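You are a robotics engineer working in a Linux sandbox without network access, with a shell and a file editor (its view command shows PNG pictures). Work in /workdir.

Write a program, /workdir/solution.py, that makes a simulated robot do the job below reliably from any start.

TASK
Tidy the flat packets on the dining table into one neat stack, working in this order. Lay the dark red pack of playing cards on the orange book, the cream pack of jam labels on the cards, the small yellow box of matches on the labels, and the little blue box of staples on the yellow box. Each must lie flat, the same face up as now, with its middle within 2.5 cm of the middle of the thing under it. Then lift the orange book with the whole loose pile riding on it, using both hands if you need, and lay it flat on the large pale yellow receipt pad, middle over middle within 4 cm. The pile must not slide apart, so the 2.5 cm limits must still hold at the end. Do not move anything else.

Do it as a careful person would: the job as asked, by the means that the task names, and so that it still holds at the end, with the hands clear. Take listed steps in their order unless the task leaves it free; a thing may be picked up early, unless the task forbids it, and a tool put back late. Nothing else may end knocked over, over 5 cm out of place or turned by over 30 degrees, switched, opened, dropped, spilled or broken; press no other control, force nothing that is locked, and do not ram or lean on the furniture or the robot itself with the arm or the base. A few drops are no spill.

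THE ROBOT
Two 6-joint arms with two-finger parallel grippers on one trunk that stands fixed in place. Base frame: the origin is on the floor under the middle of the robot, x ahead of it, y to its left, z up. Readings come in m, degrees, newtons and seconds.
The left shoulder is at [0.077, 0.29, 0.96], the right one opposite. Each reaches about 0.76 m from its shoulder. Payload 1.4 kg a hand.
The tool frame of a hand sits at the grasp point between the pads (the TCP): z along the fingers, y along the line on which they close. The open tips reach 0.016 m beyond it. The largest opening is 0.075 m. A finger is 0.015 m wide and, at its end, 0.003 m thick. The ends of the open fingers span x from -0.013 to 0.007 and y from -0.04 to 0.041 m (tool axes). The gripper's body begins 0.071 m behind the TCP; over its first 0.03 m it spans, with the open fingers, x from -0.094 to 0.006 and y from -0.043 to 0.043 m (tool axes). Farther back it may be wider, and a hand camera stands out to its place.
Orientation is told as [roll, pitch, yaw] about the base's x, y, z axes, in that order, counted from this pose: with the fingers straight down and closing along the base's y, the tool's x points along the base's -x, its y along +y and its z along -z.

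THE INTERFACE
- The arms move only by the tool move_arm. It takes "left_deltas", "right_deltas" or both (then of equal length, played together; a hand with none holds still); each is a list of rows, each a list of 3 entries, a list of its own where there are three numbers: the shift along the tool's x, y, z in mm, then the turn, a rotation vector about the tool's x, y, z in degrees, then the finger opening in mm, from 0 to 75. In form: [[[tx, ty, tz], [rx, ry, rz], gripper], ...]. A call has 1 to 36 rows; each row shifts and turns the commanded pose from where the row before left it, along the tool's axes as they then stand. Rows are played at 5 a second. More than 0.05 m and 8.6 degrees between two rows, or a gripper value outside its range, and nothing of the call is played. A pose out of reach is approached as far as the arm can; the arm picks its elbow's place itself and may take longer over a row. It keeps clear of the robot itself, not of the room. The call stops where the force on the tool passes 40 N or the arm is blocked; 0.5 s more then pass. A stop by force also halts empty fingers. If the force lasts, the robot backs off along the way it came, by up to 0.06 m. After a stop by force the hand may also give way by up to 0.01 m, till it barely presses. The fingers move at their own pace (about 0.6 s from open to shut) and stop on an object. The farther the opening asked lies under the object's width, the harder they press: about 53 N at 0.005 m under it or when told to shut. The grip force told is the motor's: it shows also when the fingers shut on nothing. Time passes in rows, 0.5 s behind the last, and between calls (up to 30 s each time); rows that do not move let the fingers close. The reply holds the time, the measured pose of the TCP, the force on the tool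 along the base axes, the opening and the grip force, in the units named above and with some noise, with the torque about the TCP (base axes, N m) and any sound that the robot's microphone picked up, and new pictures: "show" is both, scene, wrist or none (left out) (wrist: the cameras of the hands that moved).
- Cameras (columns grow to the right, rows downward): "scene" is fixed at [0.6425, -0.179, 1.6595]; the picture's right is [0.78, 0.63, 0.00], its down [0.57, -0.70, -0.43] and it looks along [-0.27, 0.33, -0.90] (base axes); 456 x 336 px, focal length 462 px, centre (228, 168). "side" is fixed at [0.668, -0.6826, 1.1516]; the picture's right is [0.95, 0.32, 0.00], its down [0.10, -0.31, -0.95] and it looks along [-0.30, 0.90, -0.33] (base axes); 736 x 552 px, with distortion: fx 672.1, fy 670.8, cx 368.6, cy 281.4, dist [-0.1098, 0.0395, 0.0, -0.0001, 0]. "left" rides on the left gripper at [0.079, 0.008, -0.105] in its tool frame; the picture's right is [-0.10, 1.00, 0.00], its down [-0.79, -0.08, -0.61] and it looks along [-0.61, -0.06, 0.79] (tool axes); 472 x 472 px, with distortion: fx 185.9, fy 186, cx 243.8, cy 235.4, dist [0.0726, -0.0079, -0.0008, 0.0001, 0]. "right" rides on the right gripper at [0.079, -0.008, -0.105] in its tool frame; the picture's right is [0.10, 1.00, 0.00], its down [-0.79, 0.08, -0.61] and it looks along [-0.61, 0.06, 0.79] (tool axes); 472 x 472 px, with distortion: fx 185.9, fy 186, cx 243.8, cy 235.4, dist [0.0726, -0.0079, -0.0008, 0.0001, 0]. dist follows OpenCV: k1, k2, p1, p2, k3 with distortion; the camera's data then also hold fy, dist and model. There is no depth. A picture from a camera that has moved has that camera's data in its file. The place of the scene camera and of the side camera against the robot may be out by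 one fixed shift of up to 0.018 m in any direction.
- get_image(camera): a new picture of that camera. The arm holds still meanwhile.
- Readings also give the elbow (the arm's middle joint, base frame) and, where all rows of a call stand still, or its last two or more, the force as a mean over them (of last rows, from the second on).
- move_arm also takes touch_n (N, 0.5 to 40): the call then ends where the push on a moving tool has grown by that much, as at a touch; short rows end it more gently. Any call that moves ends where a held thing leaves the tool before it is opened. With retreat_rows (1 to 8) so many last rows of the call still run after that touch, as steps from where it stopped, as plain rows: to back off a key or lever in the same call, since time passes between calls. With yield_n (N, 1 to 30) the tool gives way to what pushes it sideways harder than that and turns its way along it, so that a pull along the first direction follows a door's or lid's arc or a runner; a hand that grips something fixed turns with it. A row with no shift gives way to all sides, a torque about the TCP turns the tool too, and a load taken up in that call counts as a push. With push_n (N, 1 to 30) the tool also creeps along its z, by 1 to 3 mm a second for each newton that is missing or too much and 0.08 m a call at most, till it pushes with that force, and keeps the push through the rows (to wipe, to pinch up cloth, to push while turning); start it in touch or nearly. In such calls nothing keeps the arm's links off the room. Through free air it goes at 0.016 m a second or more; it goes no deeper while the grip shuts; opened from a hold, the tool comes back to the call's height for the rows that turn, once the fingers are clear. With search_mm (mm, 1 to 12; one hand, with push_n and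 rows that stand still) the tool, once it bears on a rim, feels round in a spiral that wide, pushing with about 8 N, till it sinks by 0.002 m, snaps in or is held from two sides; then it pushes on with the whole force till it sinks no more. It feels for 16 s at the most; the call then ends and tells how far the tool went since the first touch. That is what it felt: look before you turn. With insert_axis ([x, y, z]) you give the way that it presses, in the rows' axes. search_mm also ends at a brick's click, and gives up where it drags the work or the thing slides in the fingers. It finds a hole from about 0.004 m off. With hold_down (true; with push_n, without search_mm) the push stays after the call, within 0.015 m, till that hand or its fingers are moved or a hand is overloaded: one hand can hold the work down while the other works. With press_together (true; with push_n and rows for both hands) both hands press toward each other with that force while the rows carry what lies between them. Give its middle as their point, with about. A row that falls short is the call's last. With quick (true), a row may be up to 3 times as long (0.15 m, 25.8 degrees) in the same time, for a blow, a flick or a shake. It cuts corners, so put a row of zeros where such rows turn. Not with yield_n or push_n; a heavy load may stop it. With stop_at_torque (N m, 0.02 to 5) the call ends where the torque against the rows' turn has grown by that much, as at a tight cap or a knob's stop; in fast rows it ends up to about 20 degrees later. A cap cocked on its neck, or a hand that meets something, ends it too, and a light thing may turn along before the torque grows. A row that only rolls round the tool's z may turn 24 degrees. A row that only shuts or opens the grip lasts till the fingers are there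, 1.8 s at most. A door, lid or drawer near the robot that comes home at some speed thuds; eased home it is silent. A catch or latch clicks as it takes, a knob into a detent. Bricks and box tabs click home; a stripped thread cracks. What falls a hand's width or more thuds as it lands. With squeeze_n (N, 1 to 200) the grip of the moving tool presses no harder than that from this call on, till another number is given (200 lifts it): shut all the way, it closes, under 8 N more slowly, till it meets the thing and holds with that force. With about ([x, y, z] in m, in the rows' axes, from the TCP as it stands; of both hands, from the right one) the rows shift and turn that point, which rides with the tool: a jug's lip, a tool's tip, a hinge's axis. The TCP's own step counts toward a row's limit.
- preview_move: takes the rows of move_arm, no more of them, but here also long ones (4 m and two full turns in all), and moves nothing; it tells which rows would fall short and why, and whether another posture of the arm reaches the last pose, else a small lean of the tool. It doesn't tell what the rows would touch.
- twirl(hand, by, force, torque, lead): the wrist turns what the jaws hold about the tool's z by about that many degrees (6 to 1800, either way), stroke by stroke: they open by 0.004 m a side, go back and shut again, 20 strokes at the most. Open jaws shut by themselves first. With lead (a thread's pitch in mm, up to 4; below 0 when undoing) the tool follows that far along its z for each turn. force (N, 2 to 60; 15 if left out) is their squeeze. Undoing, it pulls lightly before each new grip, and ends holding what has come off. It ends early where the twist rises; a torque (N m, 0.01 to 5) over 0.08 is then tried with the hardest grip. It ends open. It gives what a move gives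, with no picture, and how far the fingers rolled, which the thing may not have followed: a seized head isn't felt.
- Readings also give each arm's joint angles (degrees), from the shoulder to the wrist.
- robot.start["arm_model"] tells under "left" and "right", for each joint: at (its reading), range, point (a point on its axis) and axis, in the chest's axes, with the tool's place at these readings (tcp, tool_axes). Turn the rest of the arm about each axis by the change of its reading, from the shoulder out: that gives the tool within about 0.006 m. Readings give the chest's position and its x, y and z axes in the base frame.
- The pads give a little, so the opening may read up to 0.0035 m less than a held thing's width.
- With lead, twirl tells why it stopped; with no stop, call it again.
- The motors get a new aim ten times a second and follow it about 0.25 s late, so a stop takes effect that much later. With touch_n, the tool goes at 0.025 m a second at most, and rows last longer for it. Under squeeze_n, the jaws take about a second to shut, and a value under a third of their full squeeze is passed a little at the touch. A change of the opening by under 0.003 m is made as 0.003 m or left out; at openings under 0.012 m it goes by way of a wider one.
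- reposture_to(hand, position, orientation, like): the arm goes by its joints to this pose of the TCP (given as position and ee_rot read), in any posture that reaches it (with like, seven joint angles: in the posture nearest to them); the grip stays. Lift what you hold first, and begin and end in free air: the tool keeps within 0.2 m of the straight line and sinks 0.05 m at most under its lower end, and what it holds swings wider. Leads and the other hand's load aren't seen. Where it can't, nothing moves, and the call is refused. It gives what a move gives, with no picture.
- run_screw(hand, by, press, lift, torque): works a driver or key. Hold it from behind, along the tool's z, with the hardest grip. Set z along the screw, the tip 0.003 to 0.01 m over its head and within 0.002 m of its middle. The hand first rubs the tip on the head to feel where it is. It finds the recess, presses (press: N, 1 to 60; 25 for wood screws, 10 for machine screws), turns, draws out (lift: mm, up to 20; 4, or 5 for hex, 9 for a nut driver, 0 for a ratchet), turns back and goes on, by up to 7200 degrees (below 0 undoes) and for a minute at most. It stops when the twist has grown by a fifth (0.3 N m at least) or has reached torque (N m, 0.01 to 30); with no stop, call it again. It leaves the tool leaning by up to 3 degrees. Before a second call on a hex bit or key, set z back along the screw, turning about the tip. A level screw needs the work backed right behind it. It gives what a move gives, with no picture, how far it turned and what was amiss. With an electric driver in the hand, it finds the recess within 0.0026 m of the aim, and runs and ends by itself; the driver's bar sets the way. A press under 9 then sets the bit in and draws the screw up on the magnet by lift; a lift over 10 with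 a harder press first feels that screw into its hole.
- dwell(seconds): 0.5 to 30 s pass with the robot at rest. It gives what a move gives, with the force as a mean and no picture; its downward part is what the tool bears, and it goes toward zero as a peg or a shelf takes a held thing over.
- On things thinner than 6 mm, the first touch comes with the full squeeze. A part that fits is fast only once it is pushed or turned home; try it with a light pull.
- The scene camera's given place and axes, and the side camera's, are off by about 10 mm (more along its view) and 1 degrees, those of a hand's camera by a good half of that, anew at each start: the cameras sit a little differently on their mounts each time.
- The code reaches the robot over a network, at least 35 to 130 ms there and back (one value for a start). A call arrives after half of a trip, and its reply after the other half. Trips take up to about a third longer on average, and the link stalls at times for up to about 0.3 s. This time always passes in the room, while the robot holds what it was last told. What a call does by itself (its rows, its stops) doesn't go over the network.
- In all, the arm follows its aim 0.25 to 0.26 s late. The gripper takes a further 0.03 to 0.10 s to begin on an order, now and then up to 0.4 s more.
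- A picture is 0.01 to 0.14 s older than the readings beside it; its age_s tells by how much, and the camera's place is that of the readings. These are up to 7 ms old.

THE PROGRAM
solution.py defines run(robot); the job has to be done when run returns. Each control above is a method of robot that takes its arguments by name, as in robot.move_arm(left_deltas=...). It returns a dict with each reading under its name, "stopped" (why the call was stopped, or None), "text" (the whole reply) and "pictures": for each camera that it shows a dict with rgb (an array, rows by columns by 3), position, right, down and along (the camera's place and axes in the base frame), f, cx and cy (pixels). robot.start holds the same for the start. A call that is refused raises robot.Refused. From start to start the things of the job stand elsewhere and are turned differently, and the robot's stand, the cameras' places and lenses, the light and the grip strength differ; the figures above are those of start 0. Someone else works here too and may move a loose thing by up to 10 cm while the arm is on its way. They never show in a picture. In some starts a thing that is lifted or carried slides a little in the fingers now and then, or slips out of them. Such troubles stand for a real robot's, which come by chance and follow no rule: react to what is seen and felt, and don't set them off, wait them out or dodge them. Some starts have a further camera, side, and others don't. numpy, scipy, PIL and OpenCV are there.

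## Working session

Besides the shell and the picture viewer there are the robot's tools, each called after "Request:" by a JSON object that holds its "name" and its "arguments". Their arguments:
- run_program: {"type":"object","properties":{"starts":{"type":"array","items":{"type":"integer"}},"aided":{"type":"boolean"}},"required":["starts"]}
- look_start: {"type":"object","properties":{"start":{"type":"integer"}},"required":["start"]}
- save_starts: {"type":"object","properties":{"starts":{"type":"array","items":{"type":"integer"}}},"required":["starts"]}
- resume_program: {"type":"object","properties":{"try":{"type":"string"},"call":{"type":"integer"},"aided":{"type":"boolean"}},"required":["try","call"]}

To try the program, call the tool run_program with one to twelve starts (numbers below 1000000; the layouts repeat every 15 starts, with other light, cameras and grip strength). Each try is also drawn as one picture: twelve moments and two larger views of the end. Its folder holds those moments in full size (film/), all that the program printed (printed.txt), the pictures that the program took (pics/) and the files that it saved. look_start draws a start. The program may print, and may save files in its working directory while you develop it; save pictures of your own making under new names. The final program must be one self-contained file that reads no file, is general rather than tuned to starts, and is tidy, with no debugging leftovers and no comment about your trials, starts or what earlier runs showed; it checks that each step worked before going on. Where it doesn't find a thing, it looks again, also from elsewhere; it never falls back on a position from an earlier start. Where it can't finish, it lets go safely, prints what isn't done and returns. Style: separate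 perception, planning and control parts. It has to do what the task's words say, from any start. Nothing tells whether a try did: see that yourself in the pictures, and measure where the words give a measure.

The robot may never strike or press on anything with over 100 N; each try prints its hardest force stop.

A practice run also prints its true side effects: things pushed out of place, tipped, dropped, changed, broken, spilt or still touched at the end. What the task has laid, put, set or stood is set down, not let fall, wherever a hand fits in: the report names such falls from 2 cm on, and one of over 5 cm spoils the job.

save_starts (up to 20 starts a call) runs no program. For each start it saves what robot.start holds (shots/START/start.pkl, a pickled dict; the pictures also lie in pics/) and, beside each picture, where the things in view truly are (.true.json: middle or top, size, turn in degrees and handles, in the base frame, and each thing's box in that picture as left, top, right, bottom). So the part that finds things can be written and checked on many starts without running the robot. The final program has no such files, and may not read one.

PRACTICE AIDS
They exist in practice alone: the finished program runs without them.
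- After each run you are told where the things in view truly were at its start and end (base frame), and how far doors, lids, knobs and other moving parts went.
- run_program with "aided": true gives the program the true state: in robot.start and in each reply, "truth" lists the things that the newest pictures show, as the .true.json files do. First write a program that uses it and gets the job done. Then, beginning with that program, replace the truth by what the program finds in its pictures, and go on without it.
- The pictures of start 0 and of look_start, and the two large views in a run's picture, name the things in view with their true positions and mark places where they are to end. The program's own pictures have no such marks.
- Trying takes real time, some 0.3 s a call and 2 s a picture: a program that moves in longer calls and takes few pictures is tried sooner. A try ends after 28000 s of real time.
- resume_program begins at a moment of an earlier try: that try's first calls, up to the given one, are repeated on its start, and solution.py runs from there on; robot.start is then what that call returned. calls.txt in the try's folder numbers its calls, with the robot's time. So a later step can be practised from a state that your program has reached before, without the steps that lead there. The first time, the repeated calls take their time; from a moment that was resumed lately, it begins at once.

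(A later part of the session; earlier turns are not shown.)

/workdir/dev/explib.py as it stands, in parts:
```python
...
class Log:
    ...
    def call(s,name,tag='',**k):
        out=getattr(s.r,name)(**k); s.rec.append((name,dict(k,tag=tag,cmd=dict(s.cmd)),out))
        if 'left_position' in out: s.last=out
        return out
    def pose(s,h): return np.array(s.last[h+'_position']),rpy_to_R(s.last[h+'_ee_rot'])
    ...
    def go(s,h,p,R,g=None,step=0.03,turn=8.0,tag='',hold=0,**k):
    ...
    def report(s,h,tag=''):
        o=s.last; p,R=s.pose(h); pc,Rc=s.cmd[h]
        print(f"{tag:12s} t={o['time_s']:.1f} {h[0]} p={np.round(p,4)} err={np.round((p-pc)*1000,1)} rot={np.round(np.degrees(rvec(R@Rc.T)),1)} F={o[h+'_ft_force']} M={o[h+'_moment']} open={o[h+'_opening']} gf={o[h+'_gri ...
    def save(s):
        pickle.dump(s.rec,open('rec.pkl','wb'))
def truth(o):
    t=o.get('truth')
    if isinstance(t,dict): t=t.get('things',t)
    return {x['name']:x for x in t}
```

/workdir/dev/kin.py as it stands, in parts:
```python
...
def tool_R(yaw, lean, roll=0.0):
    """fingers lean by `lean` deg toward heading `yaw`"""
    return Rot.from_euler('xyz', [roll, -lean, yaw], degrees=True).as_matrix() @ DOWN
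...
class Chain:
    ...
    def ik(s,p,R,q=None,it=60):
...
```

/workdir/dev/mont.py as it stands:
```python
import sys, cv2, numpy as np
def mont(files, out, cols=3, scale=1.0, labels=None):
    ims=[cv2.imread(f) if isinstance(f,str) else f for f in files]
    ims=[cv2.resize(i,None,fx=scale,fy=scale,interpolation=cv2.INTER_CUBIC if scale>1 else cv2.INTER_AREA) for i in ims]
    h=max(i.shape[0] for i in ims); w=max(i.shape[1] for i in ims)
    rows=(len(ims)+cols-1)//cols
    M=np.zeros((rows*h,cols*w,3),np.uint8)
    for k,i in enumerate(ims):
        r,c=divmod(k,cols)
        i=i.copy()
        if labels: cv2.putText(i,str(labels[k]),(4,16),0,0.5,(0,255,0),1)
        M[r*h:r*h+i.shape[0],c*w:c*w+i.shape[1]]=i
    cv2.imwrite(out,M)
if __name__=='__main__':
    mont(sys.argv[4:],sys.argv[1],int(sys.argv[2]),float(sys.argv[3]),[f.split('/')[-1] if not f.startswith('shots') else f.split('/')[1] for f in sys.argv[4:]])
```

```bash
cd /workdir; ls runs/002_start0 runs/002_start0/pics | head -70; cut -c1-215 runs/002_start0/printed.txt | grep -v '^left_\|^right_\|^chest' | sed 's/open=.*q=/q=/'
```

```text
runs/002_start0:
calls.txt
film
film.png
pics
printed.txt
rec.pkl
solution.py

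runs/002_start0/pics:
000_left.json
000_left.png
000_right.json
000_right.png
000_scene.json
000_scene.png
000_side.json
000_side.png
004_right.json
004_right.png
004_scene.json
004_scene.png
031_right.json
031_right.png
032_right.json
032_right.png
033_right.json
033_right.png
035_side.json
035_side.png
036_right.json
036_right.png
037_right.json
037_right.png
038_side.json
038_side.png
039_right.json
039_right.png
041_right.json
041_right.png
058_side.json
058_side.png
059_right.json
059_right.png
065_left.json
065_left.png
065_scene.json
065_scene.png
066_side.json
066_side.png
<class 'list'> [{'name': 'pack of playing cards', 'centre': [0.426, 0.174, 0.758], 'size': [0.06, 0.09, 0.016], 'yaw': 180.0, 'tilt': 0, 'foot_top_z': [0.75, 0.766]}]
zero         t=0.8 r p=[ 0.3036 -0.1379  0.9673] err=[0.1 0.  0. ] rot=[-0.   0.   0.1] F=[1.3, 0.5, 0.9] M=[-0.03, -0.01, 0.01] q=[29.3, 12.5, 0.0, 93.6, 73.6, 89.7, 29.2] stop=None
zero         t=1.5 r p=[ 0.3036 -0.1379  0.9673] err=[0.1 0.  0. ] rot=[-0.   0.   0.1] F=[0.3, 0.8, 0.0] M=[-0.01, -0.01, 0.0] q=[29.3, 12.5, 0.0, 93.6, 73.6, 89.7, 29.2] stop=None
zero         t=2.3 r p=[ 0.3036 -0.1379  0.9673] err=[0.1 0.  0. ] rot=[-0.   0.   0.1] F=[0.5, 0.0, -0.4] M=[-0.01, 0.0, 0.02] q=[29.3, 12.5, 0.0, 93.6, 73.6, 89.7, 29.2] stop=None
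a            t=3.6 r p=[ 0.3981 -0.148   0.9022] err=[-1.9  2.   2.2] rot=[ 0.1 -0.  -0.1] F=[-8.8, -3.3, -2.0] M=[0.04, -0.01, 0.0] q=[21.6, 32.5, 0.0, 80.4, 67.0, 89.9, 21.7] stop=None
time_s: 3.6
right joints allow a turn about the tool's z of: [100.0, -140.0]
zero         t=4.4 r p=[ 0.3991 -0.1485  0.9025] err=[-0.9  1.5  2.5] rot=[ 0.2 -0.2 -0.2] F=[-3.6, -1.7, 0.1] M=[0.03, 0.03, -0.06] q=[21.5, 32.5, 0.0, 80.3, 66.9, 89.9, 21.7] stop=None
zero         t=5.2 r p=[ 0.3991 -0.1485  0.9025] err=[-0.9  1.5  2.5] rot=[ 0.2 -0.2 -0.2] F=[-3.9, -1.1, -0.8] M=[0.02, -0.03, -0.06] q=[21.5, 32.5, 0.0, 80.3, 66.9, 89.9, 21.7] stop=None
zero         t=6.0 r p=[ 0.3991 -0.1486  0.9025] err=[-0.9  1.4  2.5] rot=[ 0.2 -0.2 -0.2] F=[-2.6, -1.3, -0.9] M=[0.01, 0.01, -0.02] q=[21.5, 32.5, 0.0, 80.3, 66.9, 89.9, 21.7] stop=None
+2x          t=6.8 r p=[ 0.4004 -0.1484  0.9023] err=[-1.6  1.6  2.3] rot=[ 0.2 -0.1 -0.1] F=[-7.0, -2.1, -1.0] M=[0.0, -0.01, -0.07] q=[21.4, 32.9, 0.0, 79.8, 67.2, 89.9, 21.6] stop=None
+2x          t=7.6 r p=[ 0.4027 -0.1482  0.9025] err=[-1.3  1.8  2.5] rot=[ 0.2 -0.2 -0.1] F=[-5.8, -1.6, -2.1] M=[0.01, -0.04, -0.05] q=[21.4, 33.3, 0.0, 79.1, 67.4, 89.9, 21.5] stop=None
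+2x          t=8.3 r p=[ 0.4048 -0.1488  0.9024] err=[-1.2  1.2  2.4] rot=[ 0.2 -0.2 -0.2] F=[-5.0, -1.2, -0.7] M=[0.02, -0.02, -0.03] q=[21.2, 33.7, 0.0, 78.4, 67.6, 89.9, 21.4] stop=None
+2x          t=9.1 r p=[ 0.4064 -0.1482  0.9026] err=[-1.6  1.8  2.6] rot=[ 0.2 -0.2 -0.2] F=[-4.4, -1.0, -0.3] M=[0.03, 0.0, 0.01] q=[21.2, 34.1, 0.0, 77.8, 67.9, 89.9, 21.3] stop=None
+2y          t=9.9 r p=[ 0.4074 -0.1473  0.9028] err=[-0.6  0.7  2.8] rot=[ 0.2 -0.2 -0.1] F=[-4.5, -0.8, -0.5] M=[0.04, -0.03, -0.04] q=[21.2, 34.4, 0.0, 77.3, 68.1, 89.9, 21.4] stop=None
+2y          t=10.6 r p=[ 0.4072 -0.1465  0.9021] err=[-0.8 -0.5  2.1] rot=[ 0.2 -0.1  0. ] F=[-3.8, -1.5, -1.9] M=[0.05, -0.02, 0.02] q=[21.4, 34.5, 0.0, 77.2, 68.1, 89.9, 21.4] stop=None
+2y          t=11.4 r p=[ 0.4076 -0.1454  0.9024] err=[-0.4 -1.4  2.4] rot=[ 0.2 -0.1  0.1] F=[-4.2, -2.3, 0.0] M=[0.04, -0.03, 0.01] q=[21.5, 34.8, 0.0, 76.8, 68.3, 89.9, 21.4] stop=None
+2y          t=12.1 r p=[ 0.4081 -0.1442  0.9026] err=[ 0.1 -2.2  2.6] rot=[ 0.2 -0.1  0. ] F=[-4.0, -3.4, -0.3] M=[-0.03, -0.01, 0.03] q=[21.6, 34.9, 0.0, 76.5, 68.4, 89.9, 21.6] stop=None
+2z          t=12.9 r p=[ 0.4074 -0.1437  0.9037] err=[-0.6 -1.7  1.7] rot=[0.2 0.  0.1] F=[-4.4, -2.3, -1.7] M=[0.02, -0.03, 0.01] q=[21.7, 34.9, 0.0, 76.3, 68.8, 89.8, 21.6] stop=None
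+2z          t=13.7 r p=[ 0.4087 -0.1435  0.9058] err=[ 0.7 -1.5  1.8] rot=[ 0.2 -0.2  0.1] F=[-4.3, -2.2, -0.6] M=[0.05, -0.01, 0.04] q=[21.7, 35.0, 0.0, 75.6, 69.1, 89.8, 21.6] stop=None
+2z          t=14.4 r p=[ 0.408  -0.1437  0.9063] err=[-0.  -1.7  0.3] rot=[0.2 0.  0.1] F=[-4.1, -2.0, -0.3] M=[0.0, -0.03, 0.04] q=[21.7, 35.0, 0.0, 75.5, 69.5, 89.8, 21.6] stop=None
+2z          t=15.3 r p=[ 0.4076 -0.1435  0.9085] err=[-0.4 -1.5  0.5] rot=[0.1 0.1 0.1] F=[-8.2, -4.0, -2.2] M=[0.02, -0.07, 0.06] q=[21.7, 35.0, 0.0, 75.0, 70.1, 89.8, 21.6] stop=None
+2z          t=16.0 r p=[ 0.4081 -0.1433  0.9104] err=[ 0.1 -1.3  0.4] rot=[0.1 0.  0.1] F=[-4.6, -2.6, -2.0] M=[-0.01, 0.0, 0.04] q=[21.7, 35.0, 0.0, 74.6, 70.4, 89.9, 21.6] stop=None
+2z          t=16.8 r p=[ 0.4072 -0.1433  0.9114] err=[-0.8 -1.3 -0.6] rot=[0.1 0.2 0.1] F=[-3.2, -2.3, -1.3] M=[0.02, -0.06, 0.05] q=[21.8, 35.0, 0.0, 74.5, 70.7, 89.8, 21.7] stop=None
-2z          t=17.6 r p=[ 0.4075 -0.1433  0.9112] err=[-0.5 -1.3  1.2] rot=[0.1 0.2 0.1] F=[-2.7, -2.4, -0.7] M=[0.01, 0.02, 0.07] q=[21.8, 35.0, 0.0, 74.5, 70.7, 89.8, 21.7] stop=None
-2z          t=18.3 r p=[ 0.4084 -0.1426  0.9107] err=[ 0.4 -0.6  2.7] rot=[0.2 0.  0.1] F=[-0.5, 0.3, 1.0] M=[-0.01, 0.04, 0.02] q=[21.8, 35.0, 0.0, 74.5, 70.4, 89.8, 21.7] stop=None
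-2z          t=19.1 r p=[ 0.4092 -0.1425  0.91  ] err=[ 1.2 -0.5  4. ] rot=[ 0.2 -0.2  0.1] F=[0.8, -0.8, 0.6] M=[-0.01, 0.08, 0.09] q=[21.8, 35.0, 0.0, 74.7, 70.0, 89.9, 21.7] stop=None
-2z          t=19.8 r p=[ 0.4087 -0.1426  0.9077] err=[ 0.7 -0.6  3.7] rot=[ 0.2 -0.1  0.1] F=[0.1, -0.2, 0.9] M=[-0.05, 0.04, 0.04] q=[21.8, 35.0, 0.0, 75.2, 69.6, 89.9, 21.7] stop=None
-2z          t=20.6 r p=[ 0.4096 -0.1421  0.9061] err=[ 1.6 -0.1  4.1] rot=[ 0.3 -0.5  0.1] F=[4.3, 2.1, 2.4] M=[-0.01, 0.01, -0.01] q=[21.8, 35.0, 0.0, 75.5, 69.0, 89.9, 21.7] stop=None
-2z          t=21.3 r p=[ 0.4097 -0.1422  0.9045] err=[ 1.7 -0.2  4.5] rot=[ 0.3 -0.4  0.1] F=[1.5, -0.7, 1.1] M=[0.01, 0.02, 0.02] q=[21.8, 35.0, 0.0, 75.8, 68.7, 89.9, 21.7] stop=None
b            t=22.7 r p=[ 0.3995 -0.1511  0.8385] err=[-0.5 -1.1 -1.5] rot=[-0.2  0.8  0.2] F=[7.6, 1.6, -1.7] M=[0.04, 0.11, 0.03] q=[26.7, 15.7, 0.0, 122.6, 15.3, 102.7, 23.5] stop=None
c            t=24.8 r p=[ 0.3999 -0.1485  0.8422] err=[-0.1  1.5  2.2] rot=[ 0.1 -0.5 -0.2] F=[1.1, 1.4, 0.8] M=[-0.04, 0.06, -0.09] q=[20.4, 15.1, 0.0, 122.6, 15.5, 75.0, -27.8] stop=None
d            t=25.8 r p=[ 0.389  -0.1509  0.804 ] err=[3.  1.1 4. ] rot=[ 0.2 -0.7 -0.1] F=[2.6, 0.6, 1.3] M=[-0.05, 0.1, 0.04] q=[20.7, 18.7, 0.0, 128.9, 5.4, 75.1, -27.8] stop=None
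e            t=27.4 r p=[ 0.3986 -0.1511  0.9152] err=[-1.4 -1.1 -4.8] rot=[-0.2  0.5  0.2] F=[-0.5, -1.4, -2.2] M=[0.03, -0.07, 0.07] q=[22.9, 6.5, 0.0, 114.9, 29.3, 86.3, -6.4] stop=None
f            t=29.2 r p=[ 0.5506 -0.0604  0.9038] err=[ 0.6 -0.4  3.8] rot=[ 0.2 -0.6  0. ] F=[-11.0, -5.1, -1.8] M=[0.04, -0.06, 0.09] q=[25.6, 42.6, 0.0, 67.0, 36.8, 87.6, -3.7] stop=None
g            t=31.4 r p=[ 0.4501 -0.2476  0.8976] err=[ 0.1  2.4 -2.4] rot=[-0.1  0.4  0.9] F=[6.5, 0.6, 0.2] M=[-0.01, 0.08, 0.06] q=[8.5, 12.7, 0.0, 111.8, 26.2, 93.9, 6.7] stop=None
h            t=32.8 r p=[ 0.4532 -0.2472  0.7961] err=[3.2 2.8 6.1] rot=[ 0.1 -0.7  0.8] F=[-1.1, -0.6, 3.3] M=[-0.02, 0.08, 0.11] q=[8.5, 24.8, 0.0, 122.8, 2.0, 93.9, 6.8] stop=None
-3z          t=33.8 r p=[ 0.4523 -0.2474  0.7924] err=[2.3 2.6 5.4] rot=[ 0.1 -0.4  0.8] F=[-0.2, -0.9, 1.6] M=[0.02, 0.04, 0.1] q=[8.5, 25.3, 0.0, 123.0, 1.5, 93.9, 6.8] stop=None
-3z          t=34.8 r p=[ 0.4526 -0.2479  0.7891] err=[2.6 2.1 5.1] rot=[ 0.1 -0.4  0.7] F=[-0.7, -0.1, 0.9] M=[-0.03, 0.06, 0.07] q=[8.5, 25.9, 0.0, 123.0, 0.9, 93.9, 6.8] stop=None
-3z          t=35.8 r p=[ 0.4535 -0.2481  0.7865] err=[3.5 1.9 5.5] rot=[ 0.1 -0.6  0.7] F=[-0.7, -0.1, 2.2] M=[0.0, 0.04, 0.08] q=[8.4, 26.4, 0.0, 123.1, 0.1, 93.9, 6.8] stop=None
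-3z          t=36.7 r p=[ 0.4535 -0.248   0.7837] err=[3.5 2.  5.7] rot=[ 0.1 -0.5  0.7] F=[0.1, 0.4, 1.5] M=[0.03, 0.09, 0.05] q=[8.4, 26.8, 0.0, 123.2, -0.2, 93.9, 6.8] stop=None
-3z          t=37.7 r p=[ 0.4527 -0.2472  0.7805] err=[2.7 2.8 5.5] rot=[ 0.1 -0.5  0.8] F=[1.3, -0.3, 2.7] M=[0.02, 0.07, 0.07] q=[8.5, 27.3, 0.0, 123.6, -1.1, 93.9, 6.8] stop=None
-3z          t=38.6 r p=[ 0.4533 -0.2478  0.7772] err=[3.3 2.2 5.2] rot=[ 0.1 -0.5  0.7] F=[0.4, -0.9, 2.2] M=[-0.03, 0.03, 0.04] q=[8.4, 27.9, 0.0, 123.6, -1.8, 93.9, 6.8] stop=None
-3z          t=39.6 r p=[ 0.4526 -0.2481  0.7735] err=[2.6 1.9 4.5] rot=[ 0.1 -0.4  0.7] F=[0.5, 0.2, 2.1] M=[0.01, 0.07, -0.01] q=[8.4, 28.4, 0.0, 123.8, -2.5, 93.9, 6.8] stop=None
-3z          t=40.6 r p=[ 0.4525 -0.248   0.7709] err=[2.5 2.  4.9] rot=[ 0.1 -0.5  0.7] F=[0.2, -0.1, 1.8] M=[0.03, 0.1, 0.06] q=[8.4, 28.9, 0.0, 124.0, -3.2, 93.9, 6.8] stop=None
-3z          t=41.5 r p=[ 0.453  -0.2479  0.7694] err=[3.  2.1 6.4] rot=[ 0.1 -0.6  0.7] F=[-0.7, 0.0, 3.9] M=[0.07, 0.12, 0.06] q=[8.4, 29.2, 0.0, 124.0, -3.6, 93.9, 6.8] stop=None
-3z          t=42.5 r p=[ 0.453  -0.2478  0.7691] err=[3.  2.2 9.1] rot=[ 0.1 -0.7  0.7] F=[-1.6, -0.6, 6.4] M=[0.25, 0.06, 0.11] q=[8.4, 29.2, 0.0, 124.1, -3.8, 93.9, 6.8] stop=None
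-3z          t=43.5 r p=[ 0.4529 -0.2474  0.7689] err=[ 2.9  2.6 11.9] rot=[ 0.1 -0.6  0.7] F=[-3.7, -0.2, 9.6] M=[0.24, 0.16, 0.14] q=[8.5, 29.2, 0.0, 124.1, -3.8, 93.9, 6.8] stop=None
-3z          t=44.4 r p=[ 0.4529 -0.2468  0.7686] err=[ 2.9  3.2 14.6] rot=[ 0.1 -0.6  0.8] F=[-4.8, -0.9, 11.6] M=[0.27, 0.17, 0.2] q=[8.6, 29.3, 0.0, 124.1, -3.9, 93.9, 6.8] stop=None
-3z          t=45.4 r p=[ 0.453  -0.2473  0.7684] err=[ 3.   2.7 17.4] rot=[ 0.2 -0.7  0.7] F=[-5.0, -1.2, 13.6] M=[0.36, 0.22, 0.21] q=[8.5, 29.3, 0.0, 124.2, -4.0, 93.8, 6.8] stop=None
-3z          t=46.4 r p=[ 0.453  -0.2471  0.7681] err=[ 3.   2.9 20.1] rot=[ 0.3 -0.7  0.7] F=[-6.7, -1.4, 15.0] M=[0.41, 0.26, 0.21] q=[8.4, 29.4, 0.0, 124.2, -4.1, 93.6, 6.8] stop=None
i            t=47.5 r p=[ 0.4477 -0.2477  0.7955] err=[-2.3  2.3 -4.5] rot=[-0.   1.   0.5] F=[0.7, -1.3, -2.8] M=[0.06, 0.0, 0.09] q=[8.5, 24.6, 0.0, 122.4, 4.1, 93.8, 7.0] stop=None
touch        t=48.7 r p=[ 0.451  -0.2476  0.7955] err=[ 1.   2.4 55.5] rot=[0.1 0.1 0.4] F=[0.8, -0.9, -0.3] M=[0.01, 0.03, 0.09] q=[8.5, 24.8, 0.0, 122.5, 3.0, 94.0, 7.0] stop=stopped in row 4 (r
time_s: 48.7
right joints allow a turn about the tool's z of: [110.0, -130.0]
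stopped in row 4 (right hand): the force on the tool changed by as much as was asked; the commanded pose now lies on the row's line, as far along as the tool got
zero         t=49.7 r p=[ 0.4512 -0.2483  0.7956] err=[ 1.2  1.7 55.6] rot=[0.1 0.  0.4] F=[1.1, 0.8, -0.7] M=[0.0, -0.02, 0.06] q=[8.4, 24.8, 0.0, 122.5, 3.0, 93.9, 7.0] stop=None
up           t=51.1 r p=[ 0.4476 -0.2491  0.8884] err=[-2.4  0.9 48.4] rot=[-0.1  0.8  0.4] F=[-0.3, -0.3, -2.8] M=[0.02, -0.06, 0.01] q=[8.4, 13.2, 0.0, 113.2, 24.6, 93.9, 7.0] stop=None
l1           t=54.0 l p=[0.4248 0.1739 0.8634] err=[-1.2 -0.1  3.4] rot=[ 0.1 -0.4  0.2] F=[-3.8, -0.8, -0.5] M=[0.06, 0.03, 0.06] q=[12.6, 24.6, 0.0, 101.9, 45.8, 61.0, -75.3] stop=None
```

View /workdir/runs/002_start0/film.png

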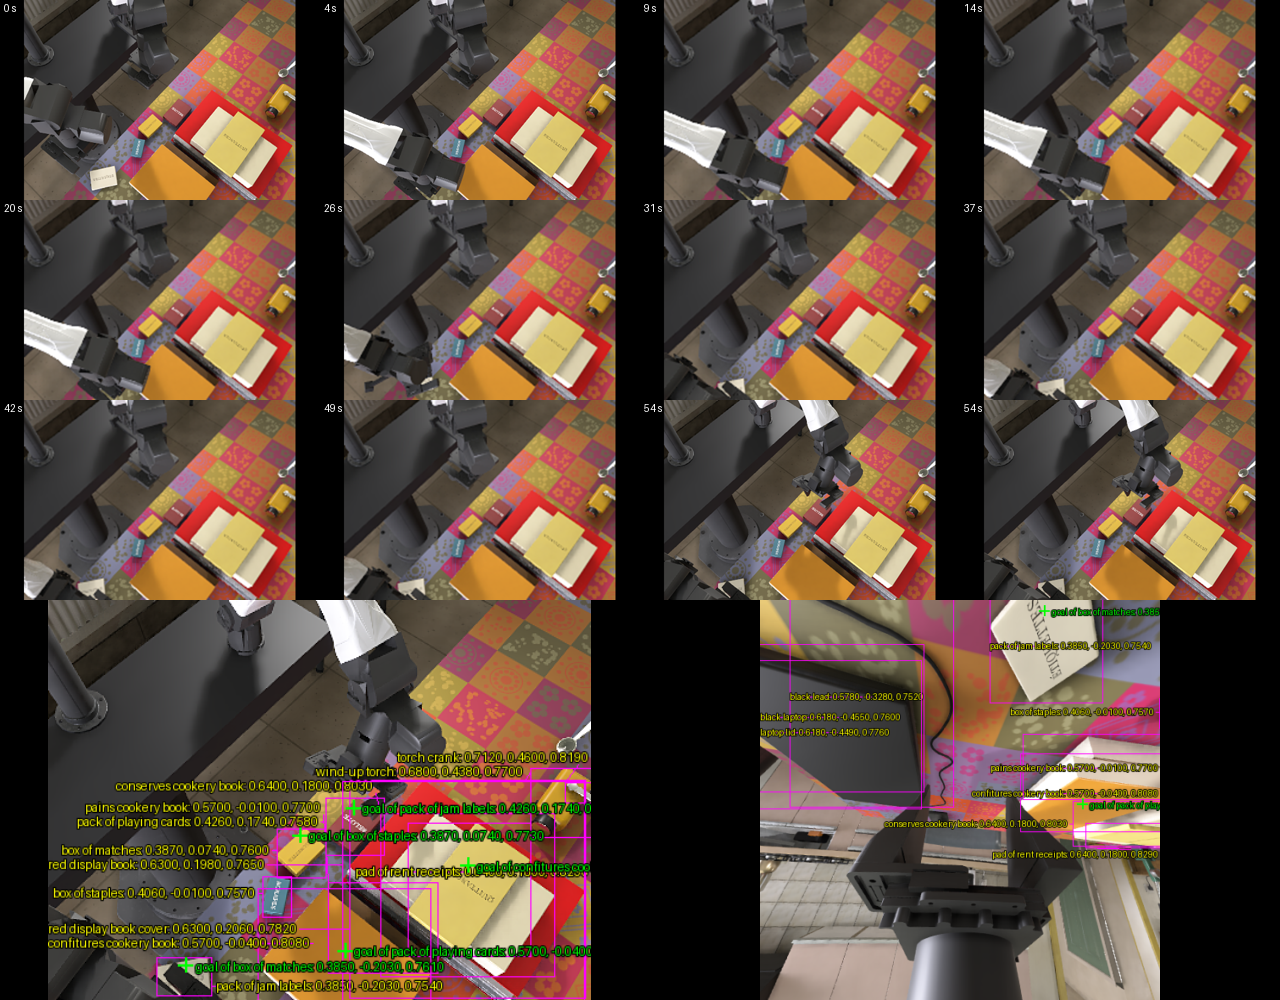

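```bash
cd /workdir; python3 dev/mont.py dev/m.png 4 1 runs/002_start0/pics/{004,031,032,033,036,037,041,059}_right.png runs/002_start0/pics/065_left.png; python3 dev/mont.py dev/m2.png 2 1.2 runs/002_start0/pics/{035,038,058,066}_side.png; python3 - <<'E'
import pickle
r=pickle.load(open('/workdir/runs/002_start0/rec.pkl','rb'))
for n,k,o in r:
    if o.get('pictures'):
        t={x['name']:x for x in o['truth']}
        print(n,k.get('tag'),o.get('time_s'),t.get('pack of jam labels',{}).get('centre'), list(o.keys())[:5])
print([k for k in r[-1][2].keys()])
E
```

```text
start None 0.0 [0.386, -0.152, 0.754] ['stopped', 'text', 'time_s', 'left_position', 'left_ee_rot']
move_arm a 3.6 [0.386, -0.152, 0.754] ['stopped', 'text', 'time_s', 'left_position', 'left_ee_rot']
move_arm b 22.7 [0.386, -0.152, 0.754] ['stopped', 'text', 'time_s', 'left_position', 'left_ee_rot']
move_arm c 24.8 [0.386, -0.152, 0.754] ['stopped', 'text', 'time_s', 'left_position', 'left_ee_rot']
move_arm d 25.8 [0.386, -0.169, 0.754] ['stopped', 'text', 'time_s', 'left_position', 'left_ee_rot']
get_image  None [0.386, -0.188, 0.754] ['stopped', 'text', 'taken', 'truth', 'pictures']
move_arm e 27.4 [0.385, -0.203, 0.754] ['stopped', 'text', 'time_s', 'left_position', 'left_ee_rot']
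move_arm f 29.2 [0.385, -0.203, 0.754] ['stopped', 'text', 'time_s', 'left_position', 'left_ee_rot']
get_image  None [0.385, -0.203, 0.754] ['stopped', 'text', 'taken', 'truth', 'pictures']
move_arm g 31.4 [0.385, -0.203, 0.754] ['stopped', 'text', 'time_s', 'left_position', 'left_ee_rot']
move_arm h 32.8 [0.385, -0.203, 0.754] ['stopped', 'text', 'time_s', 'left_position', 'left_ee_rot']
get_image  None [0.385, -0.203, 0.754] ['stopped', 'text', 'taken', 'truth', 'pictures']
get_image  None [0.385, -0.203, 0.754] ['stopped', 'text', 'taken', 'truth', 'pictures']
move_arm l1 54.0 [0.385, -0.203, 0.754] ['stopped', 'text', 'time_s', 'left_position', 'left_ee_rot']
get_image  None [0.385, -0.203, 0.754] ['stopped', 'text', 'taken', 'truth', 'pictures']
['stopped', 'text', 'taken', 'truth', 'pictures']
```

View /workdir/dev/m.png

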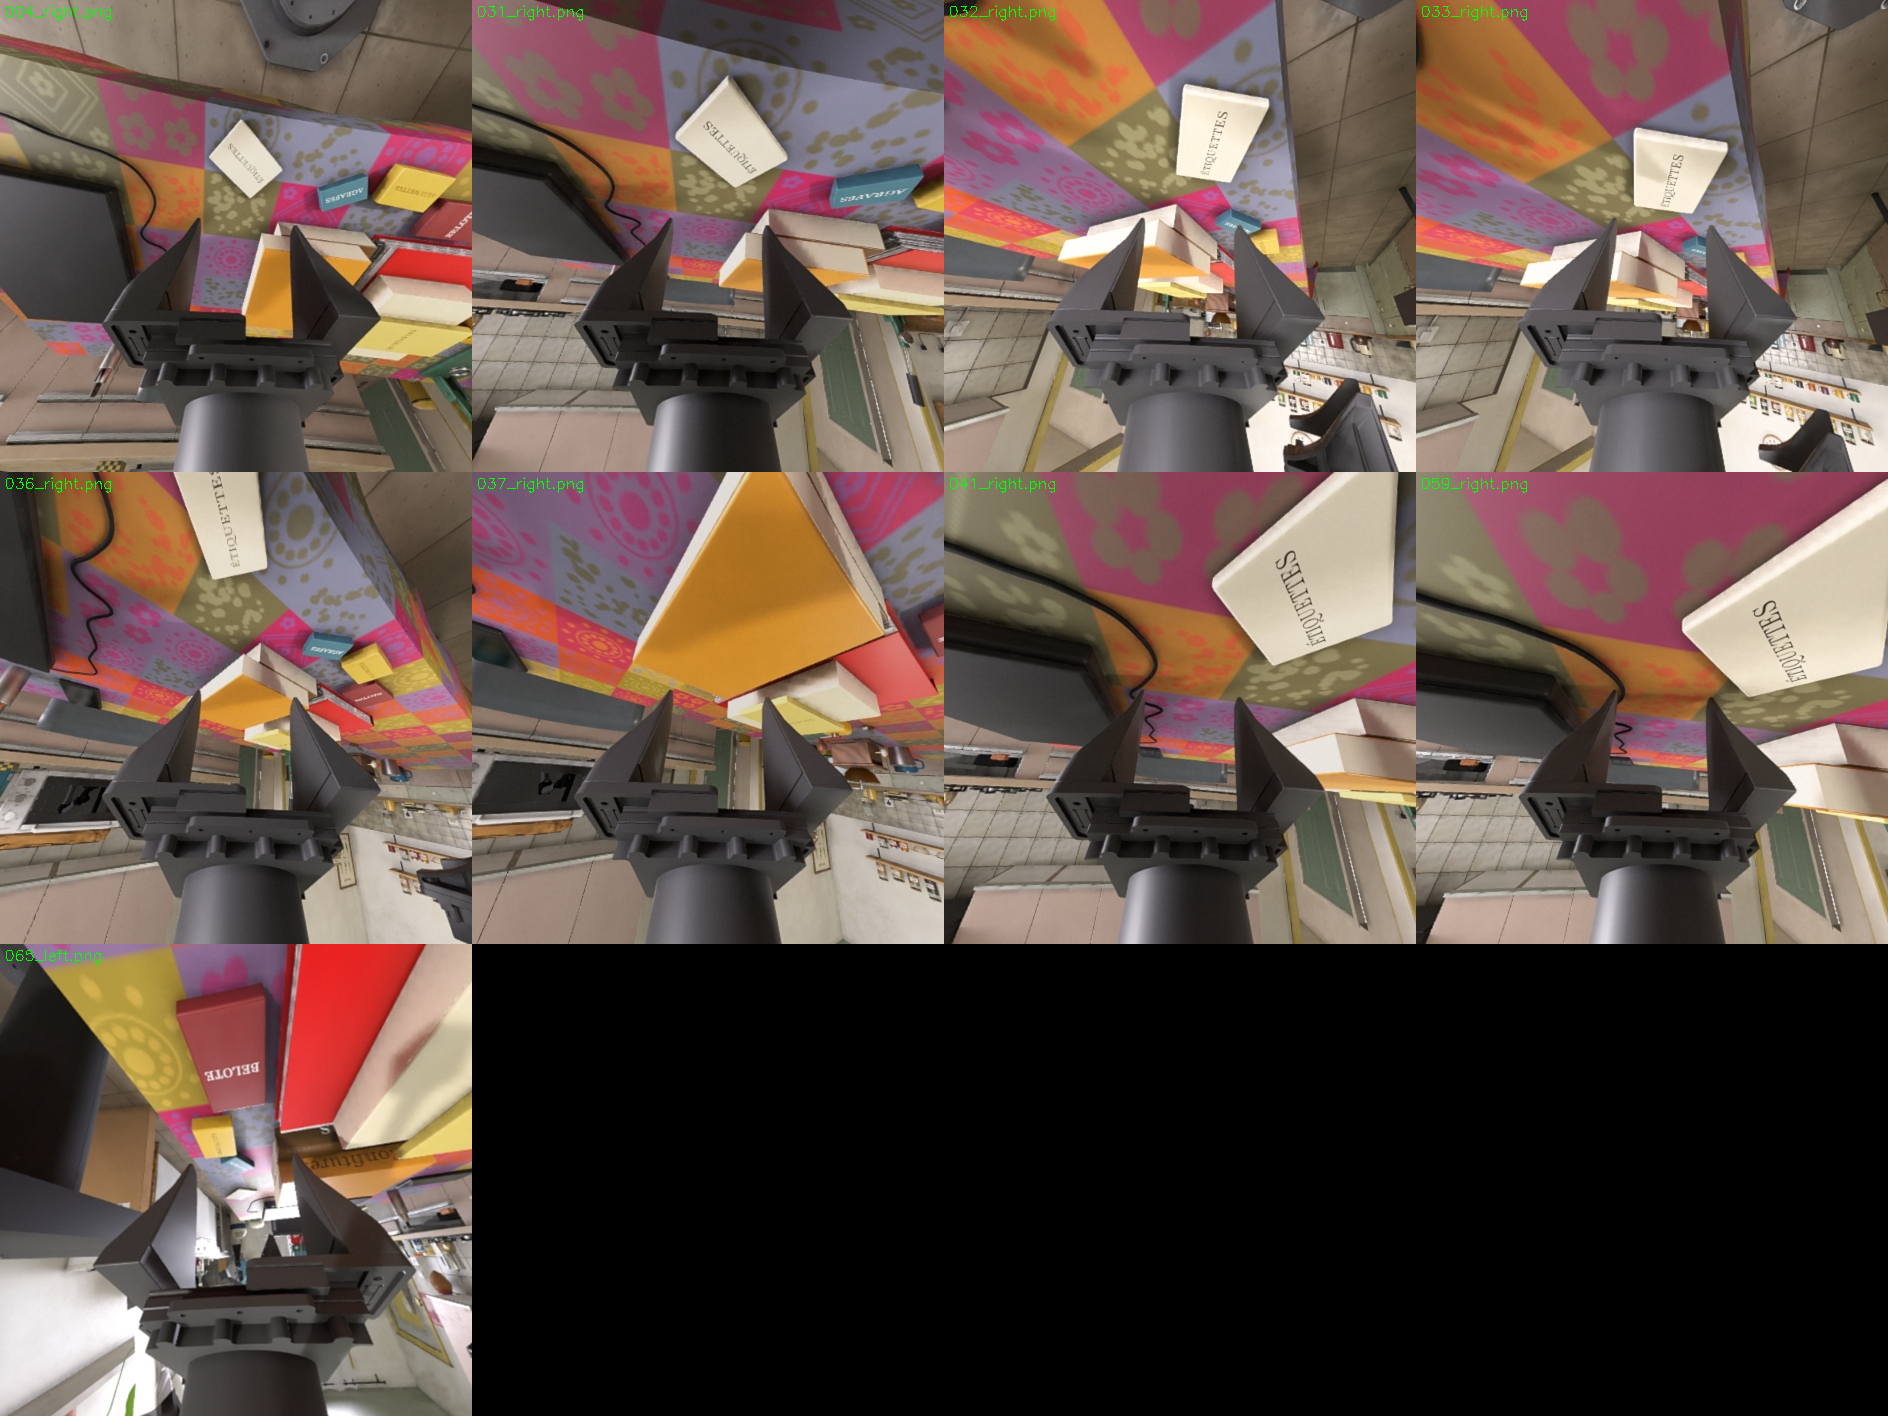

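View /workdir/dev/m2.png

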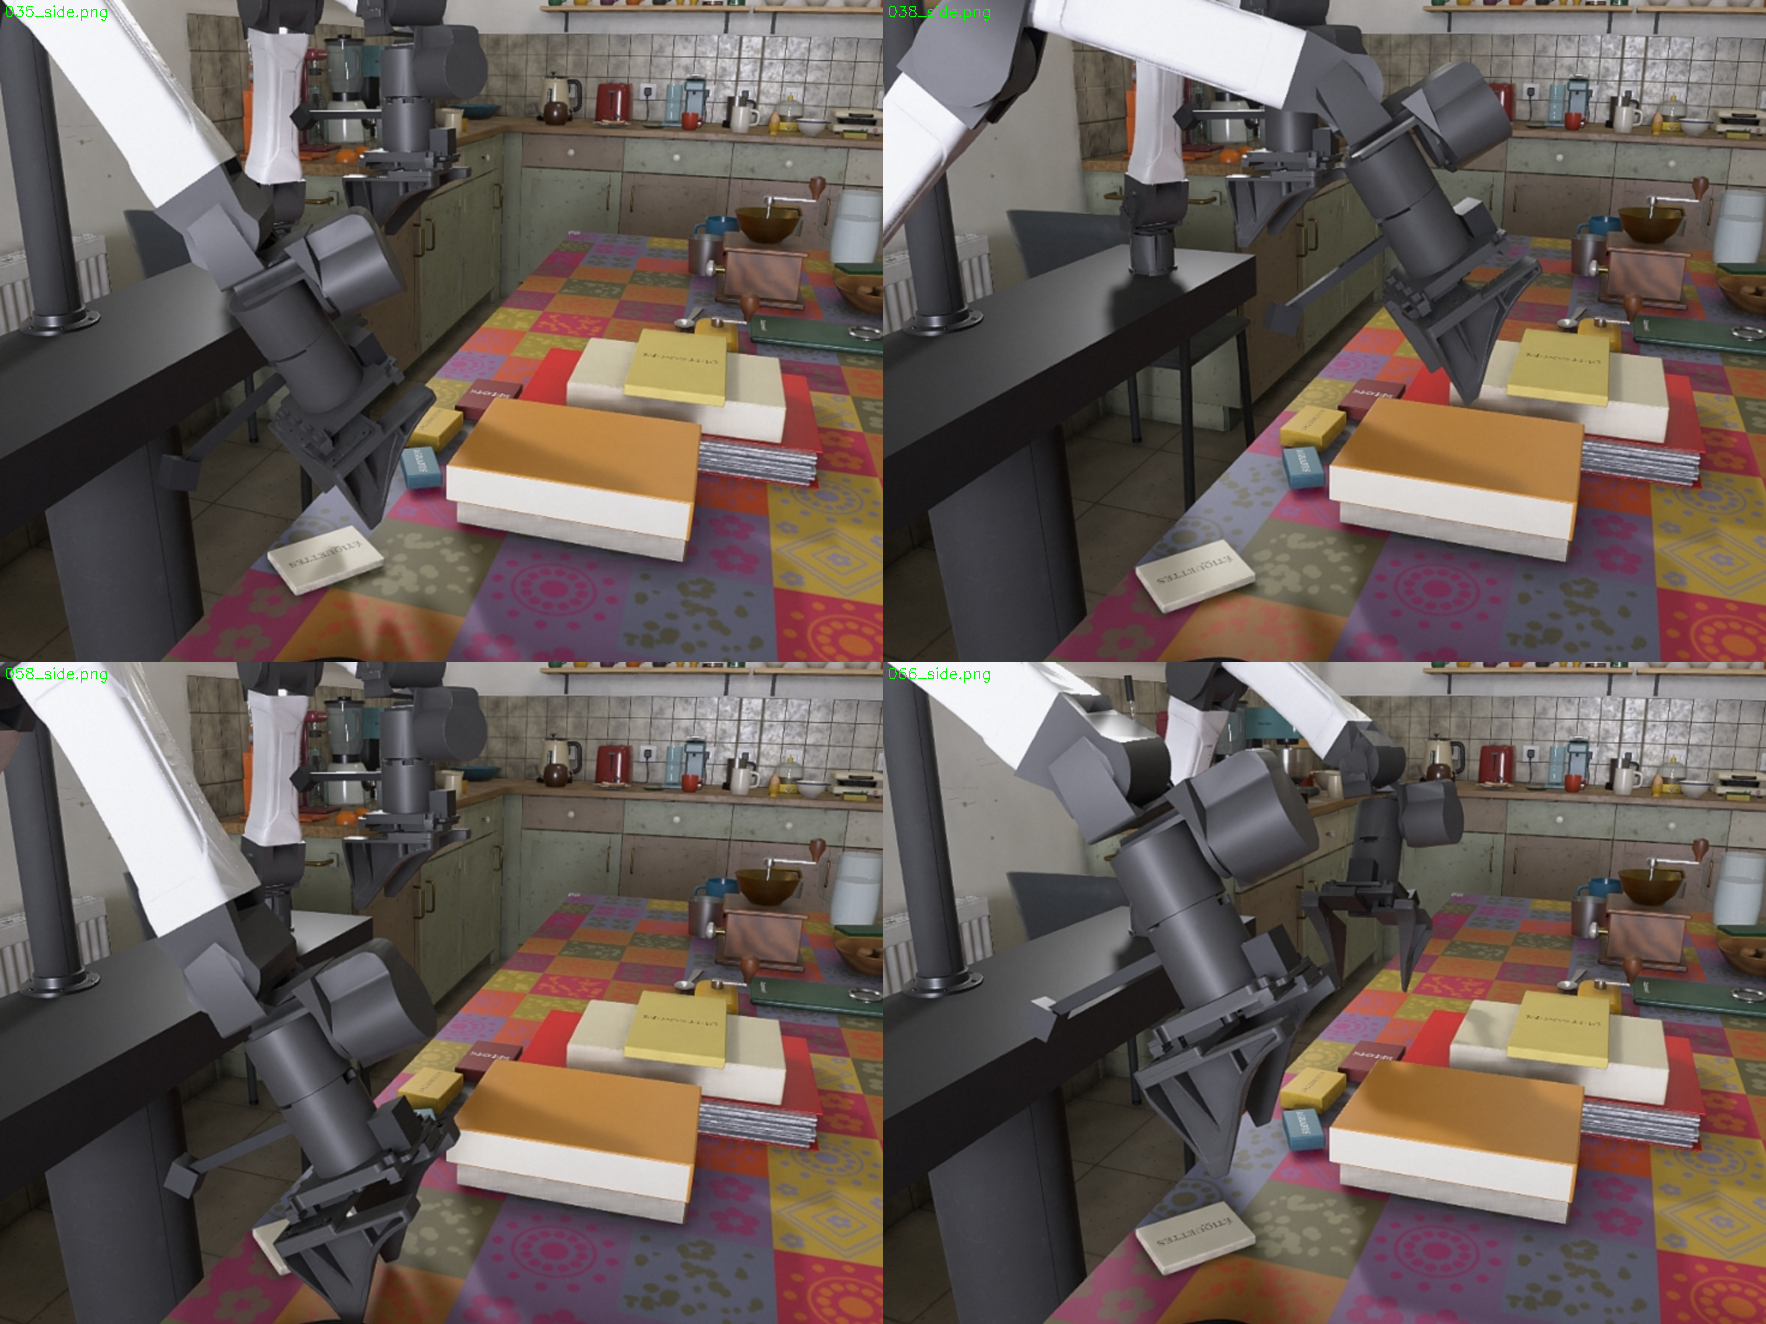

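```bash
cd /workdir; cat >> dev/kin.py <<'E'
def side_R(head, dip=0.0, flip=False):
    h=np.radians(head); d=np.radians(dip)
    z=np.array([np.cos(h)*np.cos(d),np.sin(h)*np.cos(d),-np.sin(d)]); x=np.array([-np.sin(h),np.cos(h),0])
    if flip: x=-x
    return np.column_stack([x,np.cross(z,x),z])
E
cat > dev/reach2.py <<'E'
import pickle,sys; sys.path.insert(0,'dev')
from kin import *
st=pickle.load(open('shots/0/start.pkl','rb'))
ch={s:Chain(st,s) for s in('left','right')}
c=ch['right']
seed=np.radians([10,50,90,-40,60,0])
for flip in (False,True):
 for by in (-0.04,-0.09,-0.14):
    print('flip',flip,'book',by)
    for head in (90,80,70,60,50,40):
        d=np.array([np.cos(np.radians(head)),np.sin(np.radians(head)),0])
        p=np.array([0.57,by,0.808])-d*0.062/d[1]
        out=[]
        for back in (0,0.05):
            q,o=c.ik(p-d*back,side_R(head,0,flip),seed,200)
            out.append((o,np.degrees(q).round().astype(int).tolist()))
        print('   pick',head,out)
    for head in (70,60,45,30,15,0,-15):
        d=np.array([np.cos(np.radians(head)),np.sin(np.radians(head)),0])
        p=np.array([0.64,by+0.22,0.86])-d*0.075
        q,o=c.ik(p,side_R(head,0,flip),seed,200)
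        print('   put',head,o,np.degrees(q).round())
E
python3 dev/reach2.py
```

```text
flip False book -0.04
   pick 90 [(True, [3, 89, 54, -51, 3, 89]), (False, [-2, 99, 14, 52, 2, 15])]
   pick 80 [(True, [3, 81, 74, -64, 13, 90]), (True, [-3, 79, 78, -66, 7, 90])]
   pick 70 [(True, [3, 75, 89, -74, 23, 90]), (True, [-3, 73, 95, -78, 17, 90])]
   pick 60 [(True, [4, 71, 103, -84, 34, 90]), (False, [-2, 70, 110, -88, 28, 90])]
   pick 50 [(False, [6, 69, 114, -88, 46, 90]), (False, [1, 67, 124, -88, 41, 90])]
   pick 40 [(False, [10, 67, 127, -88, 60, 90]), (False, [5, 67, 140, -88, 55, 90])]
   put 70 True [ 24.  90.  38. -37.  44.  90.]
   put 60 True [ 27.  79.  61. -50.  57.  90.]
   put 45 True [ 32.  72.  77. -60.  77.  90.]
   put 30 True [ 39.  70.  83. -63.  99.  90.]
   put 15 True [ 46.  72.  78. -60. 121.  90.]
   put 0 True [ 52.  78.  63. -51. 142.  90.]
   put -15 False [ 56. 101.  14. -24. 161.  90.]
flip False book -0.09
   pick 90 [(False, [-2, 99, 14, 52, 2, 15]), (False, [-7, 99, 13, 63, 2, 5])]
   pick 80 [(True, [-3, 80, 74, -64, 7, 90]), (False, [-8, 80, 76, -65, 2, 90])]
   pick 70 [(True, [-3, 75, 89, -74, 17, 90]), (True, [-9, 74, 93, -77, 11, 90])]
   pick 60 [(True, [-2, 71, 103, -84, 28, 90]), (False, [-9, 70, 109, -88, 21, 90])]
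   pick 50 [(False, [-1, 69, 115, -88, 39, 90]), (False, [-7, 68, 123, -88, 33, 90])]
   pick 40 [(False, [1, 67, 128, -88, 51, 90]), (False, [-5, 67, 139, -88, 45, 90])]
   put 70 True [ 19.  83.  52. -45.  39.  90.]
   put 60 True [ 22.  75.  71. -56.  52.  90.]
   put 45 True [ 27.  68.  87. -65.  72.  90.]
   put 30 True [ 35.  66.  93. -69.  95.  90.]
   put 15 True [ 42.  67.  91. -68. 117.  90.]
   put 0 True [ 49.  71.  80. -61. 139.  90.]
   put -15 True [ 53.  80.  58. -49. 158.  90.]
flip False book -0.14
   pick 90 [(False, [-7, 99, 13, 63, 2, 5]), (False, [-12, 101, 7, 88, 3, -18])]
   pick 80 [(False, [-8, 81, 72, -63, 2, 90]), (False, [-13, 99, 14, 84, 2, -17])]
   pick 70 [(True, [-9, 76, 88, -73, 11, 90]), (True, [-15, 75, 90, -75, 5, 90])]
   pick 60 [(True, [-9, 72, 101, -83, 21, 90]), (True, [-15, 70, 106, -86, 15, 90])]
   pick 50 [(False, [-8, 69, 114, -88, 31, 90]), (False, [-15, 68, 120, -88, 25, 90])]
   pick 40 [(False, [-7, 67, 127, -88, 43, 90]), (False, [-14, 67, 136, -88, 36, 90])]
   put 70 True [ 14.  79.  61. -50.  34.  90.]
   put 60 True [ 17.  72.  78. -60.  47.  90.]
   put 45 True [ 22.  66.  94. -70.  67.  90.]
   put 30 True [ 29.  63. 102. -75.  89.  90.]
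   put 15 True [ 38.  63. 102. -75. 113.  90.]
   put 0 True [ 45.  66.  94. -69. 135.  90.]
   put -15 True [ 50.  72.  77. -59. 155.  90.]
flip True book -0.04
   pick 90 [(True, [4, 75, 91, -76, 4, -89]), (False, [-2, 79, 87, -88, 2, -72])]
   pick 80 [(True, [6, 71, 103, -84, 16, -90]), (True, [-1, 70, 106, -87, 9, -90])]
   pick 70 [(False, [8, 69, 113, -88, 28, -90]), (False, [2, 68, 119, -88, 22, -90])]
   pick 60 [(False, [12, 68, 122, -88, 42, -90]), (False, [6, 67, 131, -88, 36, -90])]
   pick 50 [(False, [17, 67, 131, -88, 57, -90]), (False, [12, 67, 146, -88, 52, -90])]
   pick 40 [(False, [24, 67, 141, -88, 74, -90]), (False, [21, 65, 168, -88, 71, -90])]
   put 70 True [ 30.  74.  74. -58.  50. -90.]
   put 60 True [ 35.  71.  81. -61.  65. -90.]
   put 45 True [ 42.  70.  82. -62.  87. -90.]
   put 30 True [ 49.  74.  74. -58. 109. -90.]
   put 15 True [ 54.  83.  53. -46. 129. -90.]
   put 0 False [ 57.  92.  32. -32. 145. -89.]
   put -15 False [ 58. 100.  11. -18. 158. -86.]
flip True book -0.09
   pick 90 [(False, [-2, 79, 87, -88, 2, -72]), (False, [-8, 90, 80, -88, 2, -21])]
   pick 80 [(True, [-1, 71, 103, -85, 9, -90]), (True, [-8, 71, 105, -87, 2, -89])]
   pick 70 [(False, [1, 69, 114, -88, 21, -90]), (False, [-6, 68, 118, -88, 14, -90])]
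   pick 60 [(False, [4, 67, 124, -88, 34, -90]), (False, [-3, 67, 131, -88, 27, -90])]
   pick 50 [(False, [9, 67, 134, -88, 49, -90]), (False, [2, 67, 148, -88, 42, -90])]
   pick 40 [(False, [15, 67, 148, -88, 65, -90]), (False, [10, 65, 175, -88, 59, -90])]
   put 70 True [ 26.  70.  83. -63.  46. -90.]
   put 60 True [ 30.  67.  90. -67.  60. -90.]
   put 45 True [ 38.  66.  94. -69.  83. -90.]
   put 30 True [ 45.  68.  88. -66. 105. -90.]
   put 15 True [ 51.  74.  74. -57. 126. -90.]
   put 0 True [ 54.  87.  44. -41. 144. -90.]
   put -15 False [ 56.  95.  25. -28. 159. -88.]
flip True book -0.14
   pick 90 [(False, [-8, 90, 80, -88, 2, -21]), (False, [-12, 118, 2, -88, 2, 47])]
   pick 80 [(True, [-8, 72, 102, -85, 2, -89]), (False, [-14, 74, 100, -88, 2, -81])]
   pick 70 [(False, [-6, 69, 113, -88, 14, -90]), (False, [-14, 68, 116, -88, 6, -91])]
   pick 60 [(False, [-4, 67, 124, -88, 26, -90]), (False, [-12, 67, 129, -88, 18, -91])]
   pick 50 [(False, [0, 67, 135, -88, 40, -90]), (False, [-8, 67, 145, -88, 32, -90])]
   pick 40 [(False, [5, 67, 152, -88, 55, -90]), (False, [-2, 66, 175, -88, 47, -90])]
   put 70 True [ 20.  67.  91. -67.  40. -90.]
   put 60 True [ 25.  64.  98. -72.  55. -90.]
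   put 45 True [ 32.  63. 103. -75.  77. -90.]
   put 30 True [ 40.  64. 100. -73. 100. -90.]
   put 15 True [ 47.  68.  88. -66. 122. -90.]
   put 0 True [ 51.  76.  68. -54. 141. -90.]
   put -15 False [ 54. 101.  14. -24. 158. -90.]
```

```bash
cd /workdir; cat > dev/e2.py <<'E'
def run(robot):
    L=Log(robot)
    def show(tag):
        o=L.call('get_image',camera='side',tag=tag)
        t=truth(o)
        for n in('confitures cookery book','pains cookery book','pad of rent receipts','conserves cookery book'):
            if n in t: print('    ',tag,n[:10],t[n]['centre'],t[n].get('yaw'),t[n].get('tilt'),t[n].get('foot_top_z'))
        return t
    try:
        h='right'
        T=truth(robot.start)
        b=np.array(T['confitures cookery book']['centre']); pad=np.array(T['pad of rent receipts']['centre'])
        head=68
        d=np.array([np.cos(np.radians(head)),np.sin(np.radians(head)),0])
        g=b-d*(0.075-0.024)/d[1]-d*0.016
        R=side_R(head)
        L.go(h,[0.45,-0.2,0.95],tool_R(20,40),tag='w1')
        L.go(h,g-d*0.06+[0,0,0.08],R,tag='w2',show='wrist'); show('w2')
        L.go(h,g-d*0.06+[0,0,0.0],R,60,tag='w3',show='wrist',step=0.01); show('w3')
        time_wait=L.call('dwell',seconds=2)
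        t=show('w3b')
        b=np.array(t['confitures cookery book']['centre'])
        g=b-d*(0.075-0.024)/d[1]-d*0.016
        L.go(h,g-d*0.06,R,60,tag='w3c',step=0.01)
        e=L.pose(h)[0]-L.cmd[h][0]
        L.go(h,g-[0,0,e[2]],R,60,tag='in',step=0.006,show='wrist'); show('in')
        L.go(h,*L.cmd[h],0,tag='shut',hold=2,show='wrist'); show('shut')
        for i in range(6):
            L.go(h,L.cmd[h][0]+[0,0,0.015],R,tag='lift',step=0.005,hold=1); show('lift')
        L.call('dwell',seconds=5); L.report(h,'dwell'); show('dwell')
        L.call('get_image',camera='right')
    finally:
        L.save()
E
cat dev/kin.py dev/explib.py dev/e2.py > solution.py
```

```text
(no output)
```

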